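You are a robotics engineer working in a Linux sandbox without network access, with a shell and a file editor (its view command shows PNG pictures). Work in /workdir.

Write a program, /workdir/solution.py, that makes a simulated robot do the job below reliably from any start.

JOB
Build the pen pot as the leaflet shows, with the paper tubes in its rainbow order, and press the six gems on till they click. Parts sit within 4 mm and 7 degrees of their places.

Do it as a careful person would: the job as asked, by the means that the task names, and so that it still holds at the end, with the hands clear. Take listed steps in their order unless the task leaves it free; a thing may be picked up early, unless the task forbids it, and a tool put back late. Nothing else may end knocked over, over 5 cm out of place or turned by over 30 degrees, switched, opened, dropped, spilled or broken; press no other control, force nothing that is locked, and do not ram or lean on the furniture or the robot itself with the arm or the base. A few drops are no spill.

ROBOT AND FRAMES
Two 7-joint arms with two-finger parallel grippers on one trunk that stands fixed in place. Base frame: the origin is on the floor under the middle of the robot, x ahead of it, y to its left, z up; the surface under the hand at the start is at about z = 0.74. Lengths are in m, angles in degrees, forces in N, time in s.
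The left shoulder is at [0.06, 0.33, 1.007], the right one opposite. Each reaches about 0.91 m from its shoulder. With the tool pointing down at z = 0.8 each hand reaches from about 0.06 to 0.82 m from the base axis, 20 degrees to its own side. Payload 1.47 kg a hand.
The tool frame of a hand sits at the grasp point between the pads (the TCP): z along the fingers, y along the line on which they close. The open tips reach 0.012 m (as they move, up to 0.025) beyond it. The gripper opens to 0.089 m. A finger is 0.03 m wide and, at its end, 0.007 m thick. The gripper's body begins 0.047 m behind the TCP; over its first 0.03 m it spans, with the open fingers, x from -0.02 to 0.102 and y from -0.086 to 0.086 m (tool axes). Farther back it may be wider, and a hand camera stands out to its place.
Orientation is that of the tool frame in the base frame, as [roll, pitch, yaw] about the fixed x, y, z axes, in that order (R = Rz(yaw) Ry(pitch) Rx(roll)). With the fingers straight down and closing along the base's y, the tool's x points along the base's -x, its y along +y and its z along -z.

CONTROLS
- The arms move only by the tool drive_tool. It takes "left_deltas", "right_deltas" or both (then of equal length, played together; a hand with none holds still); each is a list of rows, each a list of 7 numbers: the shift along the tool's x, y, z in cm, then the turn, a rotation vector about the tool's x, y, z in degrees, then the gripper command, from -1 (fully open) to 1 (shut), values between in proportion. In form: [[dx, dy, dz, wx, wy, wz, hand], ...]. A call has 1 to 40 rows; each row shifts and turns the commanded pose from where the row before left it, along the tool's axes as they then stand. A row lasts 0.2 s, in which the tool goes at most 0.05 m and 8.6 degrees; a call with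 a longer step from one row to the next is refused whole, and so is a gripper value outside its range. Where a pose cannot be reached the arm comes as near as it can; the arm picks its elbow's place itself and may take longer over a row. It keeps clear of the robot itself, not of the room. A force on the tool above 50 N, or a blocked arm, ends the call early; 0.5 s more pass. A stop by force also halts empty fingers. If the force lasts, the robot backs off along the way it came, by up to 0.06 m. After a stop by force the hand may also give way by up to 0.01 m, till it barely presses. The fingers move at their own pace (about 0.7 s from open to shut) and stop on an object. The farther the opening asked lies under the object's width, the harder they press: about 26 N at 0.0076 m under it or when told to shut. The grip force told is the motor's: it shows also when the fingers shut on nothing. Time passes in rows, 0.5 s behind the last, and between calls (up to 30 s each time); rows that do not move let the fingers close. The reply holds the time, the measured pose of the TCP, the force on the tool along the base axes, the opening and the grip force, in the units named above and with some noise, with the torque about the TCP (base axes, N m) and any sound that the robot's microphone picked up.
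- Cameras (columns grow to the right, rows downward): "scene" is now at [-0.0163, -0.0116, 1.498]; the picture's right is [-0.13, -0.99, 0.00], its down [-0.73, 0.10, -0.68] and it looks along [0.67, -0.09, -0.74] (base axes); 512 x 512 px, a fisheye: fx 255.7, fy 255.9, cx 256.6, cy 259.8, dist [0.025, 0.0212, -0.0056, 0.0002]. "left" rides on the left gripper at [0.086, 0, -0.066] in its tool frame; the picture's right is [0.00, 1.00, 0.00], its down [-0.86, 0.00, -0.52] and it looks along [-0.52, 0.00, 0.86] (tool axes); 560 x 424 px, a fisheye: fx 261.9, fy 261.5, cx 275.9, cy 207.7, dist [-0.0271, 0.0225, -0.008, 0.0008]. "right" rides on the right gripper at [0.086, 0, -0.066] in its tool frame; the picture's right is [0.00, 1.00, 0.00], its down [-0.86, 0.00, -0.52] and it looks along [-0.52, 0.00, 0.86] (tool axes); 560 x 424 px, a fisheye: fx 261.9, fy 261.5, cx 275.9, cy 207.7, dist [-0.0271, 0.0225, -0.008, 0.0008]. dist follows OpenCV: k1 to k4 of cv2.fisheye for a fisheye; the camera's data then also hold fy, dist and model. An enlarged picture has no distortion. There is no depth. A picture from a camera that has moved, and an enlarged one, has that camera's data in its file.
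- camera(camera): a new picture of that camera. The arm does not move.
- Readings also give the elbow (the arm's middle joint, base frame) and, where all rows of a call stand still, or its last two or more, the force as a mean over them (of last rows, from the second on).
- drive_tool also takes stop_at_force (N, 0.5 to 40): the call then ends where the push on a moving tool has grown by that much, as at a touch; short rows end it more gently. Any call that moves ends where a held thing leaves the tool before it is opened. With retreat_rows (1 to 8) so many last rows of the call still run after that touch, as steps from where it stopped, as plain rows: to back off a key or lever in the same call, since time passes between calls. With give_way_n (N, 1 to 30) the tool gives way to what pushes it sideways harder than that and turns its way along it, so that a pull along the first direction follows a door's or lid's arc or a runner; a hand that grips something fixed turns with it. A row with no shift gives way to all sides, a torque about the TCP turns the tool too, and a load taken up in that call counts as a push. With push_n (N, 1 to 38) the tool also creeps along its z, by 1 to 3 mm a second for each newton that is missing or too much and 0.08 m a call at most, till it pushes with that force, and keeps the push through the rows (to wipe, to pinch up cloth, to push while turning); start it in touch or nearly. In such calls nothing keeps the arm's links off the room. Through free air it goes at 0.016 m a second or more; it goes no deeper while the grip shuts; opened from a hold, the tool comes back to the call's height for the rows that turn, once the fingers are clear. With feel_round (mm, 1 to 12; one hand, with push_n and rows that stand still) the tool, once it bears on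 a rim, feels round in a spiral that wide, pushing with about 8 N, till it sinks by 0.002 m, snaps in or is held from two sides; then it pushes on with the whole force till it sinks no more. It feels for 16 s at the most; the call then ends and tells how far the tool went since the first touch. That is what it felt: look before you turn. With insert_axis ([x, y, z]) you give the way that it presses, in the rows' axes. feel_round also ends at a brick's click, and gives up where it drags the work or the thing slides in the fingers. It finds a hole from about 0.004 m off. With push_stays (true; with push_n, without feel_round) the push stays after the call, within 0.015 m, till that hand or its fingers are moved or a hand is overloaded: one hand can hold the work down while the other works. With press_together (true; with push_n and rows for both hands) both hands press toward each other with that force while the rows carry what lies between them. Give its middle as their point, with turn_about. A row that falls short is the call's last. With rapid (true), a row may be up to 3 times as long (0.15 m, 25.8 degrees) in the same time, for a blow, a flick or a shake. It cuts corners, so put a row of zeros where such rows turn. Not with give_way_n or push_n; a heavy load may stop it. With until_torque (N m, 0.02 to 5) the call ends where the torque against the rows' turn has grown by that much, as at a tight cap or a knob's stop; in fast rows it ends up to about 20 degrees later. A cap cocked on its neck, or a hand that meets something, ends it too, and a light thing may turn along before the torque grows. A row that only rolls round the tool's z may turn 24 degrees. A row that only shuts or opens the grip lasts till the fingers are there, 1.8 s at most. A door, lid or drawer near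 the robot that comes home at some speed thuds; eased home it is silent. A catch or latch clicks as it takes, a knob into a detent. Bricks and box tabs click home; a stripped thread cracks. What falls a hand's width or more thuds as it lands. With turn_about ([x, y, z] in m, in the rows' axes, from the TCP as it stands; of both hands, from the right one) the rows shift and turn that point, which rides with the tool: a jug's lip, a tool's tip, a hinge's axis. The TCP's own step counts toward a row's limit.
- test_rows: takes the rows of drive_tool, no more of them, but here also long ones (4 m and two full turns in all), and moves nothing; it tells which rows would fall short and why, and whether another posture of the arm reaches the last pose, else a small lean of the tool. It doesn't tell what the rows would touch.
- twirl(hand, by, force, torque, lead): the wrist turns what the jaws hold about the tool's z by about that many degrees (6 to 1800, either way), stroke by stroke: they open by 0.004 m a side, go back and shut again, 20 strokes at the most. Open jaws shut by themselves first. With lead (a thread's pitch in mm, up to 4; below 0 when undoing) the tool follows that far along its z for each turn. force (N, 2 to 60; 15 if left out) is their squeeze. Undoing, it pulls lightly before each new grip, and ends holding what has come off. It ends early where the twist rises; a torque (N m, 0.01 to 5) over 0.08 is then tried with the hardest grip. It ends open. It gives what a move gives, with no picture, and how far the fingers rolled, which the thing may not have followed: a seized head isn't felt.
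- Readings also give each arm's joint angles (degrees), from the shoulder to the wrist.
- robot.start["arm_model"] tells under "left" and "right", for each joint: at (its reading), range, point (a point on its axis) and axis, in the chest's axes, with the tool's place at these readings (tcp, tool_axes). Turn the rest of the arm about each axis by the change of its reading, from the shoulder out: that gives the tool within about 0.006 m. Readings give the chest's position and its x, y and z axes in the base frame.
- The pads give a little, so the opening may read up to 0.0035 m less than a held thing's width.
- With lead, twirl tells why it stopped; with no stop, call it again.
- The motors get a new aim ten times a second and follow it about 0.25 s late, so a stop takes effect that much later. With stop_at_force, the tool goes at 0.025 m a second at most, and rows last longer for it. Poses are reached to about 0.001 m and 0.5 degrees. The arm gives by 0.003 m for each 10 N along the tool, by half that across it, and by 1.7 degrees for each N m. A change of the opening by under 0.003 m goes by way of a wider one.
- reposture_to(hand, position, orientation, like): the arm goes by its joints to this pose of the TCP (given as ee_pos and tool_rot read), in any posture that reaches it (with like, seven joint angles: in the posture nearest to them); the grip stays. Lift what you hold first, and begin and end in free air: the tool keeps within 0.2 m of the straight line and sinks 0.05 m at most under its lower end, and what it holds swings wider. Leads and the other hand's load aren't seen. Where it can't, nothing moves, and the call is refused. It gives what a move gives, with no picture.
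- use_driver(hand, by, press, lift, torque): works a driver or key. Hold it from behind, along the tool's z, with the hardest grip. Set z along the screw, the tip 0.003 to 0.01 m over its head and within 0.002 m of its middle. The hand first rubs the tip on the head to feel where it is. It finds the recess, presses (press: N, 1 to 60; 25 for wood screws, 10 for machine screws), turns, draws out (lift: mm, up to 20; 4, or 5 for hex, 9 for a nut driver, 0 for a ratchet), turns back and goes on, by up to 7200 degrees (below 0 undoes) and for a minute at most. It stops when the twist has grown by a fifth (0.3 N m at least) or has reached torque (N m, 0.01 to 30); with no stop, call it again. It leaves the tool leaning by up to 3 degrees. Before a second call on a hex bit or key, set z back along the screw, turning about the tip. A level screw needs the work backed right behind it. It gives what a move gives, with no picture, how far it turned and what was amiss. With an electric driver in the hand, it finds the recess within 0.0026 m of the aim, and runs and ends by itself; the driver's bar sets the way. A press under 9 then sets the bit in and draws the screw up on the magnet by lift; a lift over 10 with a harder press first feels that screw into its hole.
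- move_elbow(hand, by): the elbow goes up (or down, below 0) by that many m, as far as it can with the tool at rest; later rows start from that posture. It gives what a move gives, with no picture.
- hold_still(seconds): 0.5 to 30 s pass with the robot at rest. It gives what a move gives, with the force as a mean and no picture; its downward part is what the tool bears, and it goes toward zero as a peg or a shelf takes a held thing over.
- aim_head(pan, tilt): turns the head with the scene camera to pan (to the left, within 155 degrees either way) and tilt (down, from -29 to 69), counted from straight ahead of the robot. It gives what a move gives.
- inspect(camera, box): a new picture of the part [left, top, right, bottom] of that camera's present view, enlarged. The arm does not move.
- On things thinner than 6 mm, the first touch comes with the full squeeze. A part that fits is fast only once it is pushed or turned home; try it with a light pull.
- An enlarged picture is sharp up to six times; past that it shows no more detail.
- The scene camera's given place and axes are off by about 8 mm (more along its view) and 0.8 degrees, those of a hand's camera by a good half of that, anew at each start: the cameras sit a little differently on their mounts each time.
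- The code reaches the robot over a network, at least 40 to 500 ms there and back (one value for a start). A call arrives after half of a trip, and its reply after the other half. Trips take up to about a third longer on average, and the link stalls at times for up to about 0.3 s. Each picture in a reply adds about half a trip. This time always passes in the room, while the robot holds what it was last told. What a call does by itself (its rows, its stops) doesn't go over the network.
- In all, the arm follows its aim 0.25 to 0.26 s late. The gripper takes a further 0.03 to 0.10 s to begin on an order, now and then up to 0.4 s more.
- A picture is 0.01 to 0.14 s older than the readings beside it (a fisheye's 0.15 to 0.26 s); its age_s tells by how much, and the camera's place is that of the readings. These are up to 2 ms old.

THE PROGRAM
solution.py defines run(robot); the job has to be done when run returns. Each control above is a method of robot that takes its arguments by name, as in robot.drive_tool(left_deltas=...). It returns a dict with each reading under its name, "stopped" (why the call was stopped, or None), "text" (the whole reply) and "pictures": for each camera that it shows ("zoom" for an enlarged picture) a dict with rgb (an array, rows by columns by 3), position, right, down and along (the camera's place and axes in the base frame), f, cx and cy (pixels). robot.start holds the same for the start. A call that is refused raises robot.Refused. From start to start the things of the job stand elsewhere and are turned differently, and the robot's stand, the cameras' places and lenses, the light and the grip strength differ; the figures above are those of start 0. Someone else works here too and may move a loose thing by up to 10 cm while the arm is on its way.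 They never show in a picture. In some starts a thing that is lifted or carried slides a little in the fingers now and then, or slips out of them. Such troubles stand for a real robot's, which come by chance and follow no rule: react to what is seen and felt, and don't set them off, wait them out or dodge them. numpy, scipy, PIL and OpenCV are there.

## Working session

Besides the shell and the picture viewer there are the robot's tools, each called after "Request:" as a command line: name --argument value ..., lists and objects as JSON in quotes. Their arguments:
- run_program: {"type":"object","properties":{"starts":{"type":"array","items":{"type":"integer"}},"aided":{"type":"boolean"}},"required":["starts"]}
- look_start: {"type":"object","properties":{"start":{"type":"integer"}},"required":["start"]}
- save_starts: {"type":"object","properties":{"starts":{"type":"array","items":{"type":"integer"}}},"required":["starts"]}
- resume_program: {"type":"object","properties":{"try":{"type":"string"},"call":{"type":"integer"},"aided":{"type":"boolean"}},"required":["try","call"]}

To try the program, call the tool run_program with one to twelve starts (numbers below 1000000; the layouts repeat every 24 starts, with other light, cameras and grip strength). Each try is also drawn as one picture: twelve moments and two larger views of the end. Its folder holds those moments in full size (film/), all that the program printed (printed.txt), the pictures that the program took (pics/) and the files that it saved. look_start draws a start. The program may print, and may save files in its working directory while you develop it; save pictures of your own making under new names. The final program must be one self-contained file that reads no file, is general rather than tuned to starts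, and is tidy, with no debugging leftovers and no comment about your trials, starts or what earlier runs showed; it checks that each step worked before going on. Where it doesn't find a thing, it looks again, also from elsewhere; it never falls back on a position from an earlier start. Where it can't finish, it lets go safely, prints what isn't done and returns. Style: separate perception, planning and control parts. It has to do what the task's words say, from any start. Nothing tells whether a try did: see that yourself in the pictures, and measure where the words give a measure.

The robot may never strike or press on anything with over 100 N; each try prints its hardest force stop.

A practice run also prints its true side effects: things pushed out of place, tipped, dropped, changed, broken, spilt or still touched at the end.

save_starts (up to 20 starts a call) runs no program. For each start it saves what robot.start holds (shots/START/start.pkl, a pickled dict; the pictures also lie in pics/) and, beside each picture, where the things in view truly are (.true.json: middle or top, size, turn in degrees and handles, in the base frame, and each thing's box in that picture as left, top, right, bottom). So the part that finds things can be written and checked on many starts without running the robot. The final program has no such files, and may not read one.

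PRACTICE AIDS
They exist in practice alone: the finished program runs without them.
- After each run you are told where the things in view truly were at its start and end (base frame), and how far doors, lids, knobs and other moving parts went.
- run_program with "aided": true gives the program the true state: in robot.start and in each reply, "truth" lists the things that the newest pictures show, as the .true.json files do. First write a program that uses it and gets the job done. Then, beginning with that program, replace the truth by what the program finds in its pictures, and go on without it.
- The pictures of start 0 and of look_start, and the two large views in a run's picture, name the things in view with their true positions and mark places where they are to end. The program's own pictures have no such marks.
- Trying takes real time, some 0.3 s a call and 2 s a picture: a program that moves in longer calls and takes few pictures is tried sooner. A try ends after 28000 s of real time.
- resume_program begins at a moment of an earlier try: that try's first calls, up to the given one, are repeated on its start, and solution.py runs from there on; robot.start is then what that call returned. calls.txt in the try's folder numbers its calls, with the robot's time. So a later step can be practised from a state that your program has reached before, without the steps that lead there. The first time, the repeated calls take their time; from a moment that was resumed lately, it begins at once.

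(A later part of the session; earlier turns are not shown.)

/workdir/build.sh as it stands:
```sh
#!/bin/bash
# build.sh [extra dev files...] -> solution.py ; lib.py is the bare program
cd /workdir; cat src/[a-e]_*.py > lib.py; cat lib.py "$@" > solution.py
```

```bash
cd /workdir && sed -n 1,360p src/b_perception.py
```

```text
# ======================================================================================================
# Perception
# ======================================================================================================

MAT_RGB = np.array([178.0, 150.0, 108.0])  # pictures are balanced so that the mat has this colour
HUES = {  # hue, its half range, least and most saturation
    "red": (0, 14, 0.50, 2), "orange": (22, 7, 0.58, 2), "yellow": (49, 9, 0.55, 2),
    "green": (120, 50, 0.30, 2), "blue": (218, 25, 0.22, 2), "purple": (278, 28, 0.25, 2),
    "pink": (328, 18, 0.40, 2), "brown": (30, 8, 0.51, 2), "cream": (42, 25, 0.09, 0.28),
}
LYING = toward(np.arange(0, 180, 5.0))
ALL_WAYS = np.vstack([ring(math.sin(a), math.cos(a), 1 + round(28 * math.sin(a))) for a in np.linspace(0, math.pi, 15)])


def ramp(x, middle, width):
    return np.clip((x - middle) / width + 0.5, 0, 1)


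def blurred(image, sigma):
    return cv2.GaussianBlur(image, (0, 0), sigma)


def sample(image, pixels, outside=0.0):
    """The image's values at an array of sub-pixel places."""
    flat = pixels.reshape(-1, 2).astype(np.float32)
    block = np.vstack([flat, np.zeros((-len(flat) % 1024, 2), np.float32)]).reshape(-1, 1024, 2)
    values = cv2.remap(image, block, None, cv2.INTER_LINEAR, borderValue=(outside,) * 4)
    return values.reshape(-1, *image.shape[2:])[:len(flat)].reshape(pixels.shape[:-1] + image.shape[2:])


def covers(polygon, pixel):
    return cv2.pointPolygonTest(polygon, tuple(pixel), False) >= 0


class View:
    """An undistorted picture and the pose of the camera that took it."""

    def __init__(self, rgb, camera, focal, centre, tool=None):
        self.rgb, self.camera, self.focal, self.centre = rgb, camera, focal, np.array(centre, float)
        self.tool, self._shares = tool, {}

    def project(self, points):
        local = (np.asarray(points) - self.camera.p) @ self.camera.R
        return self.centre + self.focal * local[..., :2] / np.maximum(local[..., 2:], 1e-3)

    def on_level(self, pixels, z):
        flat = (np.asarray(pixels) - self.centre) / self.focal
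        rays = np.concatenate([flat, np.ones_like(flat[..., :1])], -1) @ self.camera.R.T
        return self.camera.p + rays * (z - self.camera.p[2]) / np.minimum(rays[..., 2:], -1e-3)

    def scale(self, point):
        """Pixels a metre at this point."""
        return self.focal / max((point - self.camera.p) @ self.camera.axis, 1e-3)

    def shows(self, pixels):
        return np.all((pixels >= 0) & (pixels <= np.array(self.rgb.shape[1::-1]) - 1), axis=-1)

    def tinted(self, gains):
        return View(self.rgb * np.float32(gains), self.camera, self.focal, self.centre, self.tool)

    def silhouette(self, points):
        return cv2.convexHull(np.round(self.project(points)).clip(-30000, 30000).astype(np.int32))

    @cached_property
    def bare(self):
        """1 where the picture counts, 0 where it is screened off."""
        return np.ones(self.rgb.shape[:2], np.uint8)

    def mask(self, points):
        return cv2.fillConvexPoly(np.zeros_like(self.bare), self.silhouette(points), 1) & self.bare

    def without(self, screens=(), parts=()):
        """The view without what lies behind the screens (sets of points), and without the pixels of the parts."""
        view = copy(self)
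        for patch in (*map(self.mask, screens), *(patch_seen(self, part, 0.0015) for part in parts)):
            view.bare = view.bare & (1 - patch)
        return view

    def hides(self, part, share):
        """Whether more than this share of the part is screened off."""
        return sample(self.bare, self.project(part.hull)).mean() < 1 - share

    def has_in_sight(self, part, others):
        """Whether the part lies in the picture, with neither a screen nor one of the others before it."""
        distance = np.linalg.norm(part.top - self.camera.p)
        nearer = [other.hull for other in others
                  if other is not part and np.linalg.norm(other.top - self.camera.p) < distance]
        return self.shows(self.project(part.surroundings(0.006))).all() and not self.without(nearer).hides(part, 0.2)

    @cached_property
    def hsv(self):
        return cv2.split(cv2.cvtColor(blurred(self.rgb, 0.8), cv2.COLOR_RGB2HSV))

    @cached_property
    def redness(self):
        return np.log((self.rgb[..., 0] + 12) / (self.rgb[..., 1] + 12))

    @cached_property
    def tones(self):
        """The picture scaled so that a clear edge is a step of 1, and a fourth layer that sets off pink."""
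        return blurred(np.dstack([np.sqrt(self.rgb) / 1.5, 5 * self.redness.clip(0.05, 0.6)]), 1.0)

    def share(self, colour):
        """How far each pixel has this colour, 0 to 1."""
        if colour not in self._shares:
            hue, saturation, value = self.hsv
            if colour == "black":
                share = ramp(-value, -85, 30) * ramp(-saturation * value, -22, 10)
            else:
                middle, spread, least, most = HUES[colour]
                if colour in ("red", "orange"):  # shade makes orange deeper and redder, the mat's sheen makes red paler
                    hue = hue + 25 * (saturation - 0.75)
                share = (ramp(-np.abs(wrap(hue - middle)), -spread, spread / 2) * ramp(saturation, least, 0.08)
                         * ramp(-saturation, -most, 0.08) * ramp(saturation * value, 12, 8))
            self._shares[colour] = share.astype(np.float32)
        return self._shares[colour] * self.bare

    def spots(self, colour, spacing):
        """Pixels of this colour, on a grid."""
        step = max(1, int(spacing))
        return np.argwhere(self.share(colour)[::step, ::step] > 0.4)[:, ::-1] * float(step)


def fisheye_pixels(lens, camera, points):
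    """Where the points lie in the plain picture of a camera with this lens."""
    local = camera.inverse()(points)
    off_axis = np.hypot(local[:, 0], local[:, 1]) + 1e-9
    angle = np.arctan2(off_axis, local[:, 2])
    radius = angle * np.polyval([*lens["dist"][::-1], 1], angle ** 2)
    return local[:, :2] * (radius / off_axis)[:, None] * (lens["f"], lens["fy"]) + (lens["cx"], lens["cy"])


def stitch(views, corners, focal):
    """One picture from several enlargements of the same camera, just wide enough for the corners."""
    pixels = View(None, views[0].camera, focal, (0, 0)).project(corners)
    centre, size = -pixels.min(0), np.ptp(pixels, axis=0).astype(int)
    whole = np.zeros((size[1], size[0], 3), np.float32)
    for view in sorted(views, key=lambda v: v.focal):
        k = focal / view.focal
        warp = np.column_stack([k * np.eye(2), centre - k * view.centre])
        cv2.warpAffine(view.rgb, warp, tuple(map(int, size)), whole, borderMode=cv2.BORDER_TRANSPARENT)
    return View(whole, views[0].camera, focal, centre)


def white_balance(view, base):
    """Gains that give the mat round the base its standard colour."""
    pixels = view.project(base + np.vstack([ring(r, 0, 90) for r in (0.065, 0.075, 0.085)]))
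    colours = sample(view.rgb, pixels[view.shows(pixels)])
    brightness = colours.sum(axis=1)
    return (MAT_RGB / np.median(colours[brightness >= np.median(brightness)], axis=0)).astype(np.float32)


# ---------------------------------------------- Finding -----------------------------------------------

def best_of(scores, places, least, spacing, count=8):
    """Indices of the highest scores that keep their distance from each other."""
    chosen, scores = [], scores.copy()
    while len(chosen) < count and len(scores) and scores.max() > least:
        chosen.append(int(scores.argmax()))
        scores[apart(places, places[chosen[-1]]) < spacing] = -1
    return chosen


def find_discs(view, level, inside, outside):
    """Places on a level where the picture is black at the offsets inside and not at those outside.

    Returns (score, place), the best first.
    """
    black = view.share("black")
    scale = view.scale(view.on_level(np.array(black.shape[::-1]) / 2, level))
    spots = view.spots("black", 0.008 * scale)
    cells = np.round(view.on_level(spots, level)[:, None, :2] / 0.008 + ring(4, 0, 8)[:, :2]).reshape(-1, 2)
    cells = np.unique(cells[np.abs(cells).max(axis=1) < 150], axis=0)
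    if not len(cells):
        return []

    def contrast(places):
        return (sample(black, view.project(places[:, None] + inside)).mean(axis=1)
                - sample(black, view.project(places[:, None] + outside), 0.5).mean(axis=1))

    places = np.column_stack([cells * 0.008, np.full(len(cells), level)])
    fine = np.mgrid[-6:7, -6:7, :1].reshape(3, -1).T * 0.001
    found = []
    for i in best_of(contrast(places), places, 0.1, 0.04):
        scores = contrast(places[i] + fine)
        found.append((float(scores.max()), places[i] + fine[scores >= scores.max() - 0.02].mean(axis=0)))
    return sorted(found, key=lambda f: -f[0])


def find_base(view, mat):
    """The middle of the base at mat level: a black disc with a ring of pale pegs; None if not seen."""
    inside = np.vstack([ring(0.041, 0, 24), ring(0.006, 0, 6), ring(0.0485, 0, 24)])
    pegs = ring(PEG_CIRCLE, PEG_HEIGHT - BASE_HEIGHT - 0.006, 60)
    rated = []
    for score, place in find_discs(view, mat + BASE_HEIGHT, inside, ring(0.059, -0.004, 32)):
        middle = sample(view.share("black"), view.project(place + ring(0.004, 0, 8))).mean()
        pale = 1 - sample(view.share("black"), view.project(place + pegs), 1.0).mean()
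        if score > 0.35 and middle > 0.3 and pale > 0.25:
            rated.append((score, place - BASE_HEIGHT * UP))
    return rated[0][1] if rated else None


def find_collars(view, mat):
    inside = np.vstack([ring(0.023, 0, 16), ring(0.031, 0, 20), ring(0.040, 0, 32)])
    outside = np.vstack([ring(0.054, -0.009, 32), ring(0.008, -0.004, 8), ring(0.003, -0.004, 3)])
    level = [Part(COLLAR, "black", Pose(place - COLLAR.height * UP), score)
             for score, place in find_discs(view, mat + COLLAR.height, inside, outside) if score > 0.4]
    return level + [replace(part, score=0.3 * part.score) for part in find_patches(view, COLLAR, "black", mat, 0.2)]


def rod_contrast(view, kind, colour, middles, axis):
    """How much better the colour fills the outline of each cylinder than the band round it."""
    sight = unit(middles - view.camera.p)
    side = unit(np.cross(axis, sight))
    along = np.cross(sight, side)
    bulge = np.cross(axis, side)
    bulge *= np.sign(dot(bulge, along))
    half, r, gap = axis * kind.height / 2, kind.radius, 0.003
    inside = [half * s + side * r * t for s in np.linspace(-1, 1, 7) for t in (-0.5, 0, 0.5)]
    inside += [(half + bulge * r * 0.6) * s for s in (-1, -1, 1, 1)]
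    flanks = [half * s + side * (r + gap) * t for s in np.linspace(-0.9, 0.9, 5) for t in (-1, 1)]
    ends = [(half + bulge * r + along * gap * t) * s for s in (-1, 1) for t in (0.7, 2)]

    def mean(offsets):
        return sample(view.share(colour), view.project(middles + np.array(offsets))).mean(axis=0)

    return mean(inside) - 0.7 * mean(flanks) - 0.3 * mean(ends)


def top_contrast(view, kind, colour, tops):
    """How much better the colour fills the top of each standing cylinder than the band beyond it."""
    face = ring((kind.radius + kind.bore) / 2, 0, 8)[:, None]
    beyond = (kind.radius + 0.003) * toward(heading(tops - view.camera.p) + np.linspace(-90, 90, 5)[:, None])
    inside, outside = (sample(view.share(colour), view.project(tops + offsets)) for offsets in (face, beyond))
    return inside.mean(axis=0) - outside.mean(axis=0)


def rod_spots(view, kind, colour, mat):
    scale = view.scale(view.on_level(np.array(view.rgb.shape[1::-1]) / 2, mat + kind.height / 2))
    return view.spots(colour, max(0.002, kind.radius / 6) * scale)


def find_standing(view, kind, colour, mat):
    """Upright tubes or liners. Their sides mirror the mat when seen from above, so the tops count double."""
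    tops = view.on_level(rod_spots(view, kind, colour, mat), mat + kind.height)
    if not len(tops):
        return []
    middles = tops - kind.height / 2 * UP
    scores = (top_contrast(view, kind, colour, tops) + rod_contrast(view, kind, colour, middles, UP)) / 2
    return [part_about(kind, colour, middles[i], UP, float(scores[i]))
            for i in best_of(scores, middles, 0.35, 2 * kind.radius)]


def find_lying(view, kind, colour, mat):
    """Tubes or liners that lie on their sides."""
    places = view.on_level(rod_spots(view, kind, colour, mat), mat + kind.radius)
    rods = []
    for axis in LYING if len(places) else ():
        spine = places + np.multiply.outer(np.linspace(-0.45, 0.45, 5), axis * kind.height)[:, None]
        middles = places[sample(view.share(colour), view.project(spine)).mean(axis=0) > 0.5]
        if len(middles):
            scores = rod_contrast(view, kind, colour, middles, axis)
            rods += [(scores[i], middles[i], axis) for i in best_of(scores, middles, 0.35, 2 * kind.radius, 4)]
    if not rods:
        return []
    scores, middles, axes = map(np.array, zip(*rods))
    return [part_about(kind, colour, middles[i], axes[i], float(scores[i]))
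            for i in best_of(scores, middles, 0.35, 2 * kind.radius)]


def find_patches(view, kind, colour, mat, least):
    """Patches of the colour, taken for standing parts and rated by how near their size is to such a part's."""
    _, _, stats, centres = cv2.connectedComponentsWithStats((view.share(colour) > 0.5).astype(np.uint8))
    parts, height = [], 0.64 * kind.height
    for area, centre in zip(stats[1:, cv2.CC_STAT_AREA], centres[1:]):
        place = view.on_level(centre, mat + height)
        size = area / (2.7 * (kind.radius * view.scale(place)) ** 2)
        if least < size < 4:
            parts.append(Part(kind, colour, Pose(place - height * UP), min(size, 1.0)))
    return sorted(parts, key=lambda part: -part.score)


def explained(view, part, others, margin=0.0):
    """Whether the patch of the picture that shows the part may belong to one of the others."""
    outlines = [view.silhouette(other.surroundings(margin)) for other in others]
    spine = view.project(np.linspace(part.pose.p, part.top, 9))
    return np.mean([any(covers(polygon, pixel) for polygon in outlines) for pixel in spine]) > 0.4


def distinct(view, parts):
    """The parts, best first, without those that only explain the same patch of the picture again."""
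    kept = []
    for part in sorted(parts, key=lambda p: -p.score):
        if not explained(view, part, kept):
            kept.append(part)
    return kept


def find_parts(view, kind, colour, mat):
    """Likely places of such parts, the best first; good to a few millimetres."""
    if kind is GEM:
        return find_patches(view, kind, colour, mat, 0.04)
    if kind is COLLAR:
        return find_collars(view, mat)
    lying = [replace(rod, score=rod.score - 0.2) for rod in find_lying(view, kind, colour, mat)]
    return distinct(view, find_standing(view, kind, colour, mat) + lying)


def find_leaflet(view, base):
    """The leaflet, from the lower edge of the cream patch behind the base; None if not seen."""
    cell, origin = 0.002, base + (Leaflet.OVER_TABLE - MAT_THICKNESS) * UP
    grid = origin + np.moveaxis(np.mgrid[0.08:0.45:cell, -0.5:0.5:cell, :1], 0, -1)[:, :, 0]
    cream = (blurred(sample(view.share("cream"), view.project(grid)), 1) > 0.5).astype(np.uint8)
    cream = cv2.morphologyEx(cream, cv2.MORPH_OPEN, np.ones((5, 5), np.uint8))
    count, labels, stats, _ = cv2.connectedComponentsWithStats(cream)
    large = [i for i in range(1, count) if stats[i, cv2.CC_STAT_AREA] * cell ** 2 > 0.004]
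    if not large:
        return None
    hull = cv2.approxPolyDP(cv2.convexHull(cv2.findNonZero(np.isin(labels, large).astype(np.uint8))), 3, True)
    corners = grid[hull[:, 0, 1], hull[:, 0, 0]]
    edges = [(a, b) for a, b in zip(corners, np.roll(corners, 1, axis=0))
             if 0.3 < abs(a[1] - b[1]) < 0.6 and abs(a[0] - b[0]) < 0.5 * abs(a[1] - b[1])]
    if not edges:
        return None
    a, b = min(edges, key=lambda edge: edge[0][0] + edge[1][0])
    return Leaflet(Pose((a + b) / 2, turn(UP, wrap(heading(a - b) - 90, 180))), apart(a, b) / 2 + 0.015)


# --------------------------------------------- Measuring ----------------------------------------------

def robust_fit(misfit, x, trust=1.0, rounds=4):
    """Least squares that lets outliers go; misfits and unknowns both come in units of their spread."""
    for _ in range(rounds):
        errors = misfit(x)
        slopes = np.column_stack([(misfit(x + step) - errors) / 1e-4 for step in 1e-4 * np.eye(len(x))])
        step = np.zeros(len(x))
        for _ in range(5):
            weighted = slopes.T * trust / (1 + (errors + slopes @ step) ** 2)
            step = -np.linalg.solve(weighted @ slopes + np.eye(len(x)), weighted @ errors + x)
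        x = x + step
    return x


def glints(view, size, point):
    """Pixels of the pale grey dots, of about this size, that lie on black: beads and studs."""
    sigma = 0.28 * size * view.scale(point)
    grey = np.minimum(view.rgb.min(axis=2), 130)
    peak = blurred(grey, sigma) - blurred(grey, 2.8 * sigma)
    window = np.ones((2 * int(1.5 * sigma) + 1,) * 2, np.uint8)
    _, saturation, _ = view.hsv
    rows, columns = np.nonzero((peak == cv2.dilate(peak, window)) & (peak > 5) & (saturation < 0.3)
                               & (blurred(view.share("black"), 4 * sigma) > 0.3))
    pixels = np.column_stack([columns, rows]).astype(float)
    if len(pixels):
        for step in np.eye(2):
            before, here, after = (sample(peak, pixels + k * step) for k in (-1, 0, 1))
            pixels += np.outer(np.clip(0.5 * (before - after) / (before - 2 * here + after - 1e-9), -1, 1), step)
    return pixels
```

```bash
cd /workdir && sed -n 361,706p src/b_perception.py
```

```text
def find_beads(view, near):
    """Pixels of the beads round the base's rim, and the middle of their circle."""
    pixels = glints(view, 0.003, near)
    places = view.on_level(pixels, near[2] + BEAD_HEIGHT)
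    trials = near + np.mgrid[-20:21, -20:21, :1].reshape(3, -1).T * 0.0015
    distances = apart(trials[:, None], places[None])
    radii = BEAD_CIRCLE * np.linspace(0.94, 1.06, 7)
    hits = np.abs(distances - radii[:, None, None]) < 0.0016
    radius, trial = np.unravel_index(hits.sum(axis=2).argmax(), hits.shape[:2])
    return pixels[hits[radius, trial]], trials[trial]


def peg_phase(view, base):
    """Direction of the pegs, within their spacing, from the pale dots they make on the black base."""
    angles = np.arange(360.0)
    tips = view.project(base + PEG_CIRCLE * toward(angles) + (PEG_HEIGHT - 0.002) * UP)
    return np.sum(sample(view.hsv[2], tips) * np.exp(12j * np.radians(angles)))


def calibrate(shots, mounts, base):
    """Fit the hand cameras' mounts and the base's pose to the beads.

    shots holds (side, view, bead pixels). Returns the mounts, the pose and the typical misfit.
    """
    sides = sorted(mounts)
    spread = np.r_[np.tile([0.006] * 3 + [0.8] * 3, len(sides)), 0.02, 0.02, 0.005, 2.0]
    phase = np.degrees(np.angle(sum(peg_phase(view, find_beads(view, base)[1]) for _, view, _ in shots))) / 12

    def unpack(x):
        step = x * spread
        fitted = {side: mounts[side].nudged(step[6 * i:6 * i + 6]) for i, side in enumerate(sides)}
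        return fitted, base + step[-4:-1], phase + step[-1]

    def misfit(x, by_angle=True):
        fitted, middle, angle = unpack(x)
        errors = []
        for side, view, pixels in shots:
            seen = View(None, view.tool @ fitted[side], view.focal, view.centre)
            places = seen.on_level(pixels, middle[2] + BEAD_HEIGHT) - middle
            errors.append(np.hypot(places[:, 0], places[:, 1]) - BEAD_CIRCLE)
            if by_angle:
                errors.append(BEAD_CIRCLE * np.radians(wrap(heading(places) - angle, 360 / BEAD_COUNT)))
        return np.concatenate(errors)

    x = np.zeros(len(spread))
    for noise in (0.01, 0.002, 0.0005):
        x = robust_fit(lambda x: misfit(x, False) / noise, x, (noise / 0.0005) ** 2 * 0.1)
    x = robust_fit(lambda x: misfit(x) / 0.0005, x, 0.1, 6)
    fitted, middle, angle = unpack(x)
    return fitted, Pose(middle, turn(UP, angle)), np.median(np.abs(misfit(x)))


def measure_leaflet(view, leaflet):
    """The leaflet with its foot on the edge of the cream patch, where the view shows enough of that."""
    grid = leaflet.foot(np.moveaxis(np.mgrid[-0.015:0.015:0.0005, -0.2:0.2:0.004, :1], 0, -1)[:, :, 0])
    cream = cv2.blur(sample(view.share("cream"), view.project(grid)), (1, 5))
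    steps = (cream[5:] - cream[:-5]) * view.shows(view.project(grid)).all(axis=0)
    edge = grid[steps.argmax(axis=0) + 2, np.arange(grid.shape[1])][steps.max(axis=0) > 0.6]
    if len(edge) < 15:
        return leaflet
    spread = np.array([0.005, 0, 0, 0, 0, 1])
    x = robust_fit(lambda x: leaflet.foot.nudged(x * spread).inverse()(edge)[:, 0] / 0.001, np.zeros(6), 0.2)
    return replace(leaflet, foot=leaflet.foot.nudged(x * spread))


def outline(view, part):
    """Points of the part, in its own frame, where the view should show an edge, and the edges' normals."""
    kind, pose = part.kind, part.pose
    eye = pose.inverse()(view.camera.p)
    off_axis = math.hypot(eye[0], eye[1]) + 1e-9
    outward = ring(1.0, 0, 60)
    profile = np.array([(kind.socket, 0), *kind.profile, (kind.bore, kind.height)])
    faces = unit(np.diff(profile, axis=0)[:, ::-1] * (1, -1))
    facing = [(n[0] * (outward @ eye - r) + n[1] * (eye[2] - h)) / np.linalg.norm(eye - h * UP)
              for n, (r, h) in zip(faces, profile)]
    points, tangents = [], []
    for i, (r, h) in enumerate(profile):
        seen = np.max(facing[max(i - 1, 0):i + 1], axis=0) > (0.3 if r in (kind.bore, kind.socket) else 0.0)
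        if r:
            points.append(r * outward[seen] + h * UP)
            tangents.append(np.cross(UP, outward[seen]))
    for n, (r0, h0), (r1, h1) in zip(faces[1:-1], profile[1:], profile[2:]):
        grazing = (r0 - n[1] / n[0] * (eye[2] - h0)) / off_axis
        for side in (-1, 1) if abs(grazing) < 0.9 else ():
            way = toward(heading(eye) + side * math.degrees(math.acos(grazing)))
            count = min(30, round(6 * (h1 - h0) / kind.radius)) + 2
            points.append(np.linspace(r0 * way + h0 * UP, r1 * way + h1 * UP, count)[1:-1])
            tangents.append(np.tile(unit((r1 - r0) * way + (h1 - h0) * UP), (count - 2, 1)))
    points, tangents = np.vstack(points), np.vstack(tangents)
    pixels = view.project(pose(points))
    normals = unit(view.project(pose(points + 1e-4 * tangents)) - pixels)[:, ::-1] * (1, -1)
    return points[view.shows(pixels)], normals[view.shows(pixels)]


def edge_strength(view, kind, pixels, normals):
    step = sample(view.tones, pixels + 1.5 * normals, np.nan) - sample(view.tones, pixels - 1.5 * normals, np.nan)
    return np.nan_to_num(np.linalg.norm(step if kind is GEM else step[..., :3], axis=-1))


def nearest_edges(view, kind, pixels, normals, span):
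    """For each point, the way along its normal to the clearest edge near it, and that edge's strength."""
    ways = np.arange(-math.ceil(span) - 1, math.ceil(span) + 1.1, 0.5)
    strength = edge_strength(view, kind, pixels[:, None] + ways[:, None] * normals[:, None], normals[:, None])
    crest = (strength[:, 1:-1] >= strength[:, :-2]) & (strength[:, 1:-1] > strength[:, 2:])
    best = (np.sqrt(strength[:, 1:-1]) * crest * np.exp(-0.5 * (ways[1:-1] / span) ** 2)).argmax(axis=1)
    rows = np.arange(len(best))
    before, here, after = (strength[rows, best + k] for k in range(3))
    fine = np.clip(0.5 * (before - after) / (before - 2 * here + after - 1e-9), -1, 1)
    return ways[best + 1] + 0.5 * fine, here * crest[rows, best]


def edge_support(view, part):
    """The share of the part's outline along which the picture has an edge."""
    points, normals = outline(view, part)
    if len(points) < 20:
        return 0.0
    tolerance = 0.7 + 0.0003 * view.scale(part.middle)
    ways, strength = nearest_edges(view, part.kind, view.project(part.pose(points)), normals, 2 * tolerance)
    return float(np.mean(ramp(strength, 0.3, 0.3) * (np.abs(ways) < tolerance)))


def shift_onto_edges(view, part, steps):
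    """The part after that one of the shifts which lays its outline on the most edges."""
    points, normals = outline(view, part)
    if len(points) < 20:
        return part
    pixels = view.project(part.pose(points) + steps[:, None])
    scores = np.sqrt(np.minimum(edge_strength(view, part.kind, pixels, normals), 2)).mean(axis=1)
    return part.at(part.pose.shifted(steps[scores.argmax()]))


def stud_glints(view, collar):
    return glints(view, 0.005, collar.top) if collar.kind is COLLAR else np.zeros((0, 2))


def stud_votes(view, collar, dots):
    """How many of the collar's studs lie on the dots, less the two that must show at least if its top is in view."""
    if collar.kind is not COLLAR or unit(view.camera.p - collar.top) @ collar.pose.axis < 0.15:
        return 0.0
    misses = apart(view.project(collar.pose(STUD_GLINTS))[:, None], dots).min(axis=1, initial=1000)
    return np.exp(-(misses / (0.003 * view.scale(collar.top))) ** 2).sum() - 2


def turned_to_studs(views, collar):
    """The collar turned about its axis until its studs lie on those in the pictures."""
    dots = [stud_glints(view, collar) for view in views]
    trials = [collar.at(collar.pose @ Pose(R=turn(UP, angle))) for angle in sorted(range(-30, 30), key=abs)]
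    return max(trials, key=lambda trial: sum(stud_votes(view, trial, its) for view, its in zip(views, dots)))


def match_outline(view, part, dots, span):
    """Pair the part's outline with the edges within about span of it, and its studs with the dots near them.

    Returns a function that gives the misfits of a pose, and how far each of them is to be trusted.
    """
    points, normals = outline(view, part)
    if len(points) < 20:
        return lambda pose: np.zeros(1), np.zeros(1)
    pixels, scale = view.project(part.pose(points)), view.scale(part.middle)
    ways, strength = nearest_edges(view, part.kind, pixels, normals, 1 + span * scale)
    edges = pixels + ways[:, None] * normals
    studs, pairs = np.nonzero(apart(view.project(part.pose(STUD_GLINTS))[:, None], dots) < 0.003 * scale)

    def misfit(pose):
        return np.r_[dot(view.project(pose(points)) - edges, normals)[:, 0],
                     (view.project(pose(STUD_GLINTS[studs])) - dots[pairs]).ravel()] / (0.5 + 0.2 * span * scale)

    return misfit, np.r_[0.2 * ramp(strength, 0.3, 0.4), np.ones(2 * len(studs))]


def fit_outline(views, part, play, axes=np.eye(3), pivot=None, prior=None):
    """Fit the part's pose to the pictures. It may leave the prior by about play: three shifts, three turns."""
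    prior = prior or part.pose
    pivot = prior((0, 0, part.kind.height / 2)) if pivot is None else pivot
    play = np.maximum(play, 1e-6)
    spin = part.pose.R @ prior.R.T
    x = np.r_[(part.pose.p - pivot - spin @ (prior.p - pivot)) @ axes, turn_between(np.eye(3), spin) @ axes] / play
    dots = [stud_glints(view, part) for view in views]
    for span in (0.0012, 0.0009, 0.0006, 0.0004, 0.0004):
        misfits, trust = zip(*(match_outline(view, part, its_dots, span) for view, its_dots in zip(views, dots)))
        x = robust_fit(lambda x: np.concatenate([misfit(prior.nudged(x * play, axes, pivot)) for misfit in misfits]),
                       x, np.concatenate(trust), 2)
        part = part.at(prior.nudged(x * play, axes, pivot))
    return replace(part, score=np.mean([edge_support(view, part) for view in views]))


def measure_at(view, guess, play, span=0.004):
    """The part that lies within about span of the guess, seen from above."""
    count = round(span / 0.0004)
    part = shift_onto_edges(view, guess, np.mgrid[-count:count + 1, -count:count + 1, :1].reshape(3, -1).T * 0.0004)
    return fit_outline([view], turned_to_studs([view], part), play)


def shows_colour(view, part):
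    """Whether the part's top has its colour in the picture."""
    kind = part.kind
    face = ring((kind.radius + kind.bore) / 2, kind.height, 24)
    return sample(view.share(part.colour), view.project(part.pose(face))).mean() > 0.25


def patch_expected(view, part):
    """The pixels at which the part would show its colour. A gem is a pink stone on a metal cup with a hole."""
    if part.kind is not GEM:
        return view.mask(part.hull)
    pink = view.mask(part.pose(GEM_STONE))
    if part.pose.inverse()(view.camera.p)[2] < GEM_CUP[-1, 2]:
        mouth, bottom = map(view.mask, part.pose(GEM_SOCKET))
        pink = pink & (1 - view.mask(part.pose(GEM_CUP))) | mouth & bottom
    return pink


def patch_seen(view, part, margin=0.004):
    """The pixels near the part that have its colour."""
    coloured = view.redness > 0.36 if part.kind is GEM else view.share(part.colour) > 0.5
    return coloured & view.mask(part.surroundings(margin))


def overlap(view, part, patch):
    expected = patch_expected(view, part)
    return np.count_nonzero(expected & patch) / max(np.count_nonzero(expected | patch), 1)


def centroid(patch):
    moments = cv2.moments(patch, True)
    return np.array([moments["m10"], moments["m01"]]) / moments["m00"] if moments["m00"] else None


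def onto_patches(views, patches, part):
    """The part shifted until the colour that it would show is centred on the patches, and rated by the overlap.

    One view cannot tell how high it lies; then it keeps its level.
    """
    targets = [centroid(patch) for patch in patches]
    for _ in range(2):
        weights, pull = np.diag([1e-6, 1e-6, 1e-3]), np.zeros(3)
        for view, target in zip(views, targets):
            expected, ray = centroid(patch_expected(view, part)), unit(part.middle - view.camera.p)
            if expected is not None and target is not None:
                across = np.eye(3) - np.outer(ray, ray)
                weights = weights + across
                pull += across @ view.camera.R[:, :2] @ (target - expected) / view.scale(part.middle)
        part = part.at(part.pose.shifted(np.linalg.solve(weights, pull)))
    return replace(part, score=np.mean([overlap(view, part, patch) for view, patch in zip(views, patches)]))


def main_patch(view, like):
    """The larger patches of the part's colour, as far round it as it would reach if it had fallen over."""
    patch = patch_seen(view, like, 0.8 * (like.kind.radius + like.kind.height)).astype(np.uint8)
    _, labels, stats, _ = cv2.connectedComponentsWithStats(patch)
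    areas = stats[1:, cv2.CC_STAT_AREA]
    return patch & np.isin(labels, 1 + np.flatnonzero(areas > areas.max(initial=0) / 4))


def measure_fallen(views, like):
    """The part that lies near this one in any attitude, from views from several sides; None if there is none."""
    kind, parts, patches = like.kind, [like], [main_patch(view, like) for view in views]
    for margin, spread in ((0.015, 0), (0.006, 0.1), (0.003, 0.04)):
        axes = [(part, unit(part.pose(way) - part.pose.p)) for part in parts for way in (UP, *ring(spread, 1, 8))]
        trials = [part_about(kind, like.colour, part.middle, axis)
                  for part, axis in (axes if spread else product(parts, ALL_WAYS))]
        parts = sorted((onto_patches(views, patches, trial) for trial in trials), key=lambda part: -part.score)[:4]
        patches = [patch_seen(view, parts[0], margin) for view in views]
    if kind in (LINER, COLLAR):  # only the edges tell the chamfered end, and only the studs the top
        parts = parts[:2] + [onto_patches(views, patches, part.end_for_end()) for part in parts[:2]]
    fits = [fit_outline(views, turned_to_studs(views, part), [0.003] * 3 + [5] * 3) for part in parts]
    part = max(fits, key=lambda fit: fit.score + sum(stud_votes(v, fit, stud_glints(v, fit)) for v in views) / 20)
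    if part.score < 0.5 or parts[0].score < 0.35:
        return None
    return part.end_for_end() if kind is TUBE and part.pose.tilt > 90 else part


def on_floor(camera, part, level):
    """The part moved along the line of sight until it rests on this level."""
    ray = part.middle - camera.p
    return part.at(part.pose.shifted(ray * (level - part.lowest) / ray[2]))


def measure_standing(view, guess, level):
    """The guess made exact and set on the level; but a collar may lie on top of something."""
    rise, lean, spin = (0.006, 5, 10) if guess.kind is COLLAR else (0, 2, 0)
    if guess.kind is GEM:
        guess = onto_patches([view], [patch_seen(view, guess)], guess)
    part = measure_at(view, guess, [0.01, 0.01, rise, lean, lean, spin], 0.0012 if guess.kind is GEM else 0.004)
    if part.lowest > level + 0.006:
        return part
    part = on_floor(view.camera, part, level)
    if part.kind is not TUBE and part.pose.tilt < 2.5:
        part, lean = part.at(Pose(part.pose.p, tipped_to(part.pose.axis).T @ part.pose.R)), 0
        part = part.at(part.pose.shifted((level - part.lowest) * UP))
    return fit_outline([view], part, [0.01, 0.01, 0.001 * (lean > 2), lean, lean, spin])


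def right_way_up(view, part):
    """Whether a liner shows its mouth, a dark hollow within a brighter rim, and a collar its studs."""
    if part.kind is LINER:
        hollow, rim = (sample(view.hsv[2], view.project(part.pose(ring(r, LINER.height)))) for r in (0.014, 0.0198))
        return np.percentile(hollow, 30) < 0.52 * np.median(rim)
    return stud_votes(view, part, stud_glints(view, part)) >= 0


def borne_out(view, part):
    """Whether the picture leaves no doubt that the part stands just so."""
    if part.kind is GEM and overlap(view, part, patch_seen(view, part)) < 0.8:
        return False
    return part.score > (0.55 if part.kind is COLLAR else 0.6) and right_way_up(view, part)


def sight(view, like, ground):
    """The part of this kind and colour that stands about where it was thought to be, or None.

    ground gives the height on which things rest at points; near a step in it, both levels are tried.
    """
    find, parts = find_standing if like.kind in (TUBE, LINER) else find_parts, []
    for level in np.unique(ground(like.middle + ring(0.02))):
        near = [guess for guess in find(view, like.kind, like.colour, level)
                if guess.score > 0.1 and apart(guess.middle, like.middle) < 0.025]
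        if near:
            guess = min(near, key=lambda guess: apart(guess.middle, like.middle) / 0.1 - guess.score)
            part = measure_standing(view, guess, level)
            if level in ground(part.pose.p + ring(0.004)) and borne_out(view, part):
                parts.append(part)
    return max(parts, key=lambda part: part.score, default=None)


def measure_held(view, part, pivot):
    """A part between the fingers. It is taken to sit as before, unless the picture speaks clearly against that.

    It may have slid up or down, or turned about the pivot between the pads. A shift along the line of sight
    would hardly show, so none is looked for.
    """
    axes = view.tool.R
    level = np.column_stack([np.cross(axes[:, 1], -UP), axes[:, 1], -UP])
    spin = 2 if part.kind is COLLAR else 0.3
    firm = fit_outline([view], part, [0.0007, 0.0005, 0.0003, spin, max(spin, 0.7), spin], axes, pivot)
    doubt = 0.14 if part.kind is GEM else 0.06  # a gem's circles lie so close that a wrong fit finds edges too
    if firm.score > 1 - 1.5 * doubt:
        return firm
    sinking = np.arange(-0.012, 0.006, 0.0005)[:, None] * UP
    trials = [shift_onto_edges(view, part.at(part.pose.nudged(np.r_[0, 0, 0, 0, angle, 0], axes, pivot)), sinking)
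              for angle in np.linspace(-1, 1, 13) * (30 if part.kind is GEM else 12)]
    sunk = fit_outline([view], trials[6], [0.0005, 0.0005, 0.005, spin, 2, spin], level, pivot, part.pose)
    trials.sort(key=lambda trial: -edge_support(view, trial))
    turned = max((fit_outline([view], trial, [0.0005, 0.0005, 0.005, spin, 10, spin], level, pivot, part.pose)
                  for trial in trials[:3]), key=lambda trial: trial.score)
    return max((firm, 0), (sunk, doubt / 2), (turned, doubt), key=lambda way: way[0].score - way[1])[0]
```

```bash
cd /workdir && cat dev.py && ./build.sh dev.py && python -c "import ast;ast.parse(open('solution.py').read())" && cat fl.sh
```

```text
# ---- development hooks (not part of the final program) ----
import pickle, time, traceback, sys
np.set_printoptions(precision=1, suppress=True, linewidth=200)
VIEWS, STATE, JOINTS = [], {}, []
_print, LOG = print, []
def print(*a, file=None):
    line = ' '.join(map(str, a)); LOG.append(line)
    if not line.startswith('['): _print(f"{STATE['b'].rig.readings['clock']:.0f}s step {len(STATE['b'].bench.built) if STATE['b'].bench else '-'}", line.replace('; trying again', '')[:150])
def _t(): return f"[{STATE['b'].rig.readings['clock']:6.1f} #{STATE['n']}]"
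def _tell(p):
    if not isinstance(p, Part): return str(p)
    return f"{p} foot{p.pose.p*1000} top{p.top*1000} tilt {p.pose.tilt:.1f} yaw {heading(p.pose.R[:,0]):.1f} sc {p.score:.2f}"
_call = Rig.call
def call(self, control, **a):
    STATE['n'] = STATE.get('n', 0) + 1
    r = _call(self, control, **a)
    extra = [l for l in r['text'].split('\n') if l.startswith('heard')] + ([r['stopped'][:75]] if r['stopped'] else [])
    if extra: print(_t(), '   >>', extra)
    if control == 'drive_tool':
        side = 'left' if 'left_deltas' in a else 'right'; arm = STATE['b'].arms[side]; q = r[side + '_joint angles']
        JOINTS.append((STATE['n'], side, arm.pose.p, arm.pose.R, q, r[side + '_elbow']))
        if q[5] < 15 or abs(q[4]) > 100 or max(abs(q[0]), abs(q[2]), abs(q[6])) > 165: print(_t(), '   !! joints', side, q, f'bend {bend_of(side, arm.pose):.0f} twist {twist_of(side, arm.pose):.0f}')
    return r
Rig.call = call
def _keep(view, tag, **k):
    VIEWS.append(dict(n=STATE['n'], tag=tag, jpg=cv2.imencode('.png', (view.rgb/1.5).clip(0,255).astype(np.uint8))[1], camera=(view.camera.p, view.camera.R), f=view.focal, c=view.centre,
                      tool=view.tool and (view.tool.p, view.tool.R), bare=cv2.imencode('.png', view.bare)[1], **{a: [(p.kind.name, p.colour, p.pose.p, p.pose.R, p.score) for p in v if p] for a, v in k.items()}))
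DEPTH = [0]
def _wrap(name, pick):
    f = globals()[name]
    def g(view, *a, **k):
        DEPTH[0] += 1
        try: r = f(view, *a, **k)
        finally: DEPTH[0] -= 1
        if not DEPTH[0]:
            like = a[pick]; vs = view if isinstance(view, list) else [view]
            for v in vs: _keep(v, name, like=[like], got=[r])
            print(_t(), f'  v{len(VIEWS)-1}', name, f'x{len(vs)}' * (len(vs) > 1), _tell(r), '' if r is None else f'd_top{(r.top-like.top)*1000} d_foot{(r.pose.p-like.pose.p)*1000}')
        return r
    globals()[name] = g
for _n, _i in (('sight', 0), ('measure_held', 0), ('measure_at', 0), ('fit_outline', 0), ('measure_fallen', 0)): _wrap(_n, _i)
_next = Planner.next_move
def next_move(self, goals):
    t = time.process_time(); m = _next(self, goals)
    print(_t(), '  plan', f'{time.process_time()-t:.1f}s picks {len(self.picks)}', m and f"{m.side} cost {m.cost:.1f} tool tilt {180-m.pick.tilt:.0f} twist {twist_of(m.side, m.pick):.0f} " + ('direct' if m.goals is goals else f'to tilts {sorted({round(g.tilt) for g in m.goals})}'))
    return m
Planner.next_move = next_move
_notice = Bench.notice
def notice(self, view, screens=()):
    old = list(self.loose); _notice(self, view, screens); _keep(view, 'notice', like=old, got=self.loose)
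    new = [p for p in self.loose if not any(q.kind is p.kind and q.colour == p.colour and apart(p.middle, q.middle) < .008 and p.stands == q.stands for q in old)]
    gone = [p for p in old if not any(q.kind is p.kind and q.colour == p.colour and apart(p.middle, q.middle) < .008 and p.stands == q.stands for q in self.loose)]
    sh = lambda L: ' '.join(f"{p}{p.middle[:2]*1000}{'' if p.stands else 'L'}:{p.score:.2f}" for p in L)
    print(_t(), f'  v{len(VIEWS)-1} notice', len(self.loose), ('NEW ' + sh(new) if new and old else ''), ('GONE ' + sh(gone) if gone else ''))
Bench.notice = notice
_cal = calibrate
def calibrate(shots, mounts, base):
    m, b, e = _cal(shots, mounts, base)
    print(_t(), 'calib', [len(s[2]) for s in shots], 'base', b.p*1000, f'{heading(b.R[:,0]):.2f} misfit {e*1000:.2f}', [((m[h].p-CAMERA_MOUNT.p)*1000, turn_between(CAMERA_MOUNT.R, m[h].R)*10) for h in m])
    for s in shots: _keep(s[1], 'beads')
    return m, b, e
calibrate.__name__ = 'calibrate'
_fetch = Builder.fetch
def fetch(self, part, goals):
    print(_t(), 'STEP', len(self.bench.built), _tell(part))
    arm, g = _fetch(self, part, goals)
    print(_t(), '  took', arm.side, f'twist {twist_of(arm.side, arm.pose):.0f} lean {np.degrees(np.arcsin(arm.pose.R[2,0])):.0f} open {self.rig.readings[arm.side+"_opening"]}', 'direct' if g is goals else 'ASIDE')
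    return arm, g
Builder.fetch = fetch
_bring = Arm.bring
def bring(self, goal, pace=0.03, **o):
    before = (self.held.pose.p-goal.p)*1000
    r = _bring(self, goal, pace, **o)
    if o: print(_t(), '  guarded from', before, 'to', (self.held.pose.p-goal.p)*1000, 'F', self.rig.readings[self.side+'_wrist_force'], f'twist {twist_of(self.side, self.pose):.0f}')
    return r
Arm.bring = bring
_init = Builder.__init__
def init(self, robot):
    STATE['b'] = self; _init(self, robot)
Builder.__init__ = init
def _pp(p): return p and (p.kind.name, p.colour, p.pose.p, p.pose.R, p.score)
def _up(t): return t and Part({k.name: k for k in (TUBE, LINER, COLLAR, GEM, STORE_PEG)}[t[0]], t[1], Pose(t[2], t[3]), t[4])
STATES = {}
def dump_state(b):
    B = b.bench
    if b.head_error is not None: STATES[STATE['n']] = dict(base=(B.base.p, B.base.R), leaf=(B.leaflet.foot.p, B.leaflet.foot.R, B.leaflet.half_width), built={s: _pp(p) for s, p in B.built.items()},
        loose=[_pp(p) for p in B.loose], pegs=[_pp(p) for p in B.pegs], err=b.head_error, step=b.step, snaps=b.rig.snaps,
        arms={s: (a.mount.p, a.mount.R, a.gains, a.aim.p, a.aim.R, a.asked, a.parked, {k: v for k, v in a.lens.items() if k != 'rgb'}) for s, a in b.arms.items()})
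def load_state(b, d):
    B = b.bench = Bench(Pose(*d['base']), Leaflet(Pose(*d['leaf'][:2]), d['leaf'][2])); B.built = {s: _up(p) for s, p in d['built'].items()}
    B.loose, B.pegs, b.head_error, b.step, b.rig.snaps = [_up(p) for p in d['loose']], [_up(p) for p in d['pegs']], d['err'], d['step'], d['snaps']
    for s, a in b.arms.items():
        t = d['arms'][s]; a.mount, a.gains, a.aim, a.asked, a.parked, a.lens = Pose(t[0], t[1]), t[2], Pose(t[3], t[4]), t[5], t[6], dict(t[7], rgb=np.zeros((424, 560, 3)))
def _marked(name):
    f = getattr(Builder, name)
    def g(self):
        if not any(a.load for a in self.arms.values()): dump_state(self)
        return f(self)
    setattr(Builder, name, g)
_marked('go_on'); _marked('recover')
_travel = Arm.travel
def travel(self, bench, target, opening=None):
    _travel(self, bench, target, opening)
    e = np.linalg.norm(self.pose.p - target.p); el = self.rig.readings[self.side + '_elbow']
    if e > 0.005 or bench.off_wall(np.array(el)) < 0.17: print(_t(), f'   !! travel off {e*1000:.1f} elbow gap {bench.off_wall(np.array(el))*1000:.0f}')
Arm.travel = travel
_run = run
def run(robot):
    try: _run(robot)
    except Exception: traceback.print_exc(file=sys.stdout)
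    finally: pickle.dump(STATES, open('states.pkl', 'wb')); pickle.dump(VIEWS, open('views.pkl', 'wb')); pickle.dump(JOINTS, open('joints.pkl', 'wb')); print(_t(), 'end'); open('log.txt', 'w').write('\n'.join(LOG) + '\n')
#!/bin/bash
# fl.sh run t0 t1 [pattern] : condensed log between two times
awk -v a=$2 -v b=$3 '/^\[/{t=substr($0,2,6)+0} t>=a&&t<=b' runs/$1/log.txt | grep -E "${4:-.}" | sed 's/\([0-9]\)\. /\1 /g; s/\([0-9]\)\.\]/\1]/g; s/  */ /g; s/ yaw [-0-9.]*//; s/d_foot.*//; s/\[ /[/g; s/ \]/]/g; s/; trying again//; s/\([0-9]\{3\}\)\.[0-9]/\1/g; s/measure_//; s/stopped in row//; s/the force on the tool changed.*/touch/' | cut -c1-170
```

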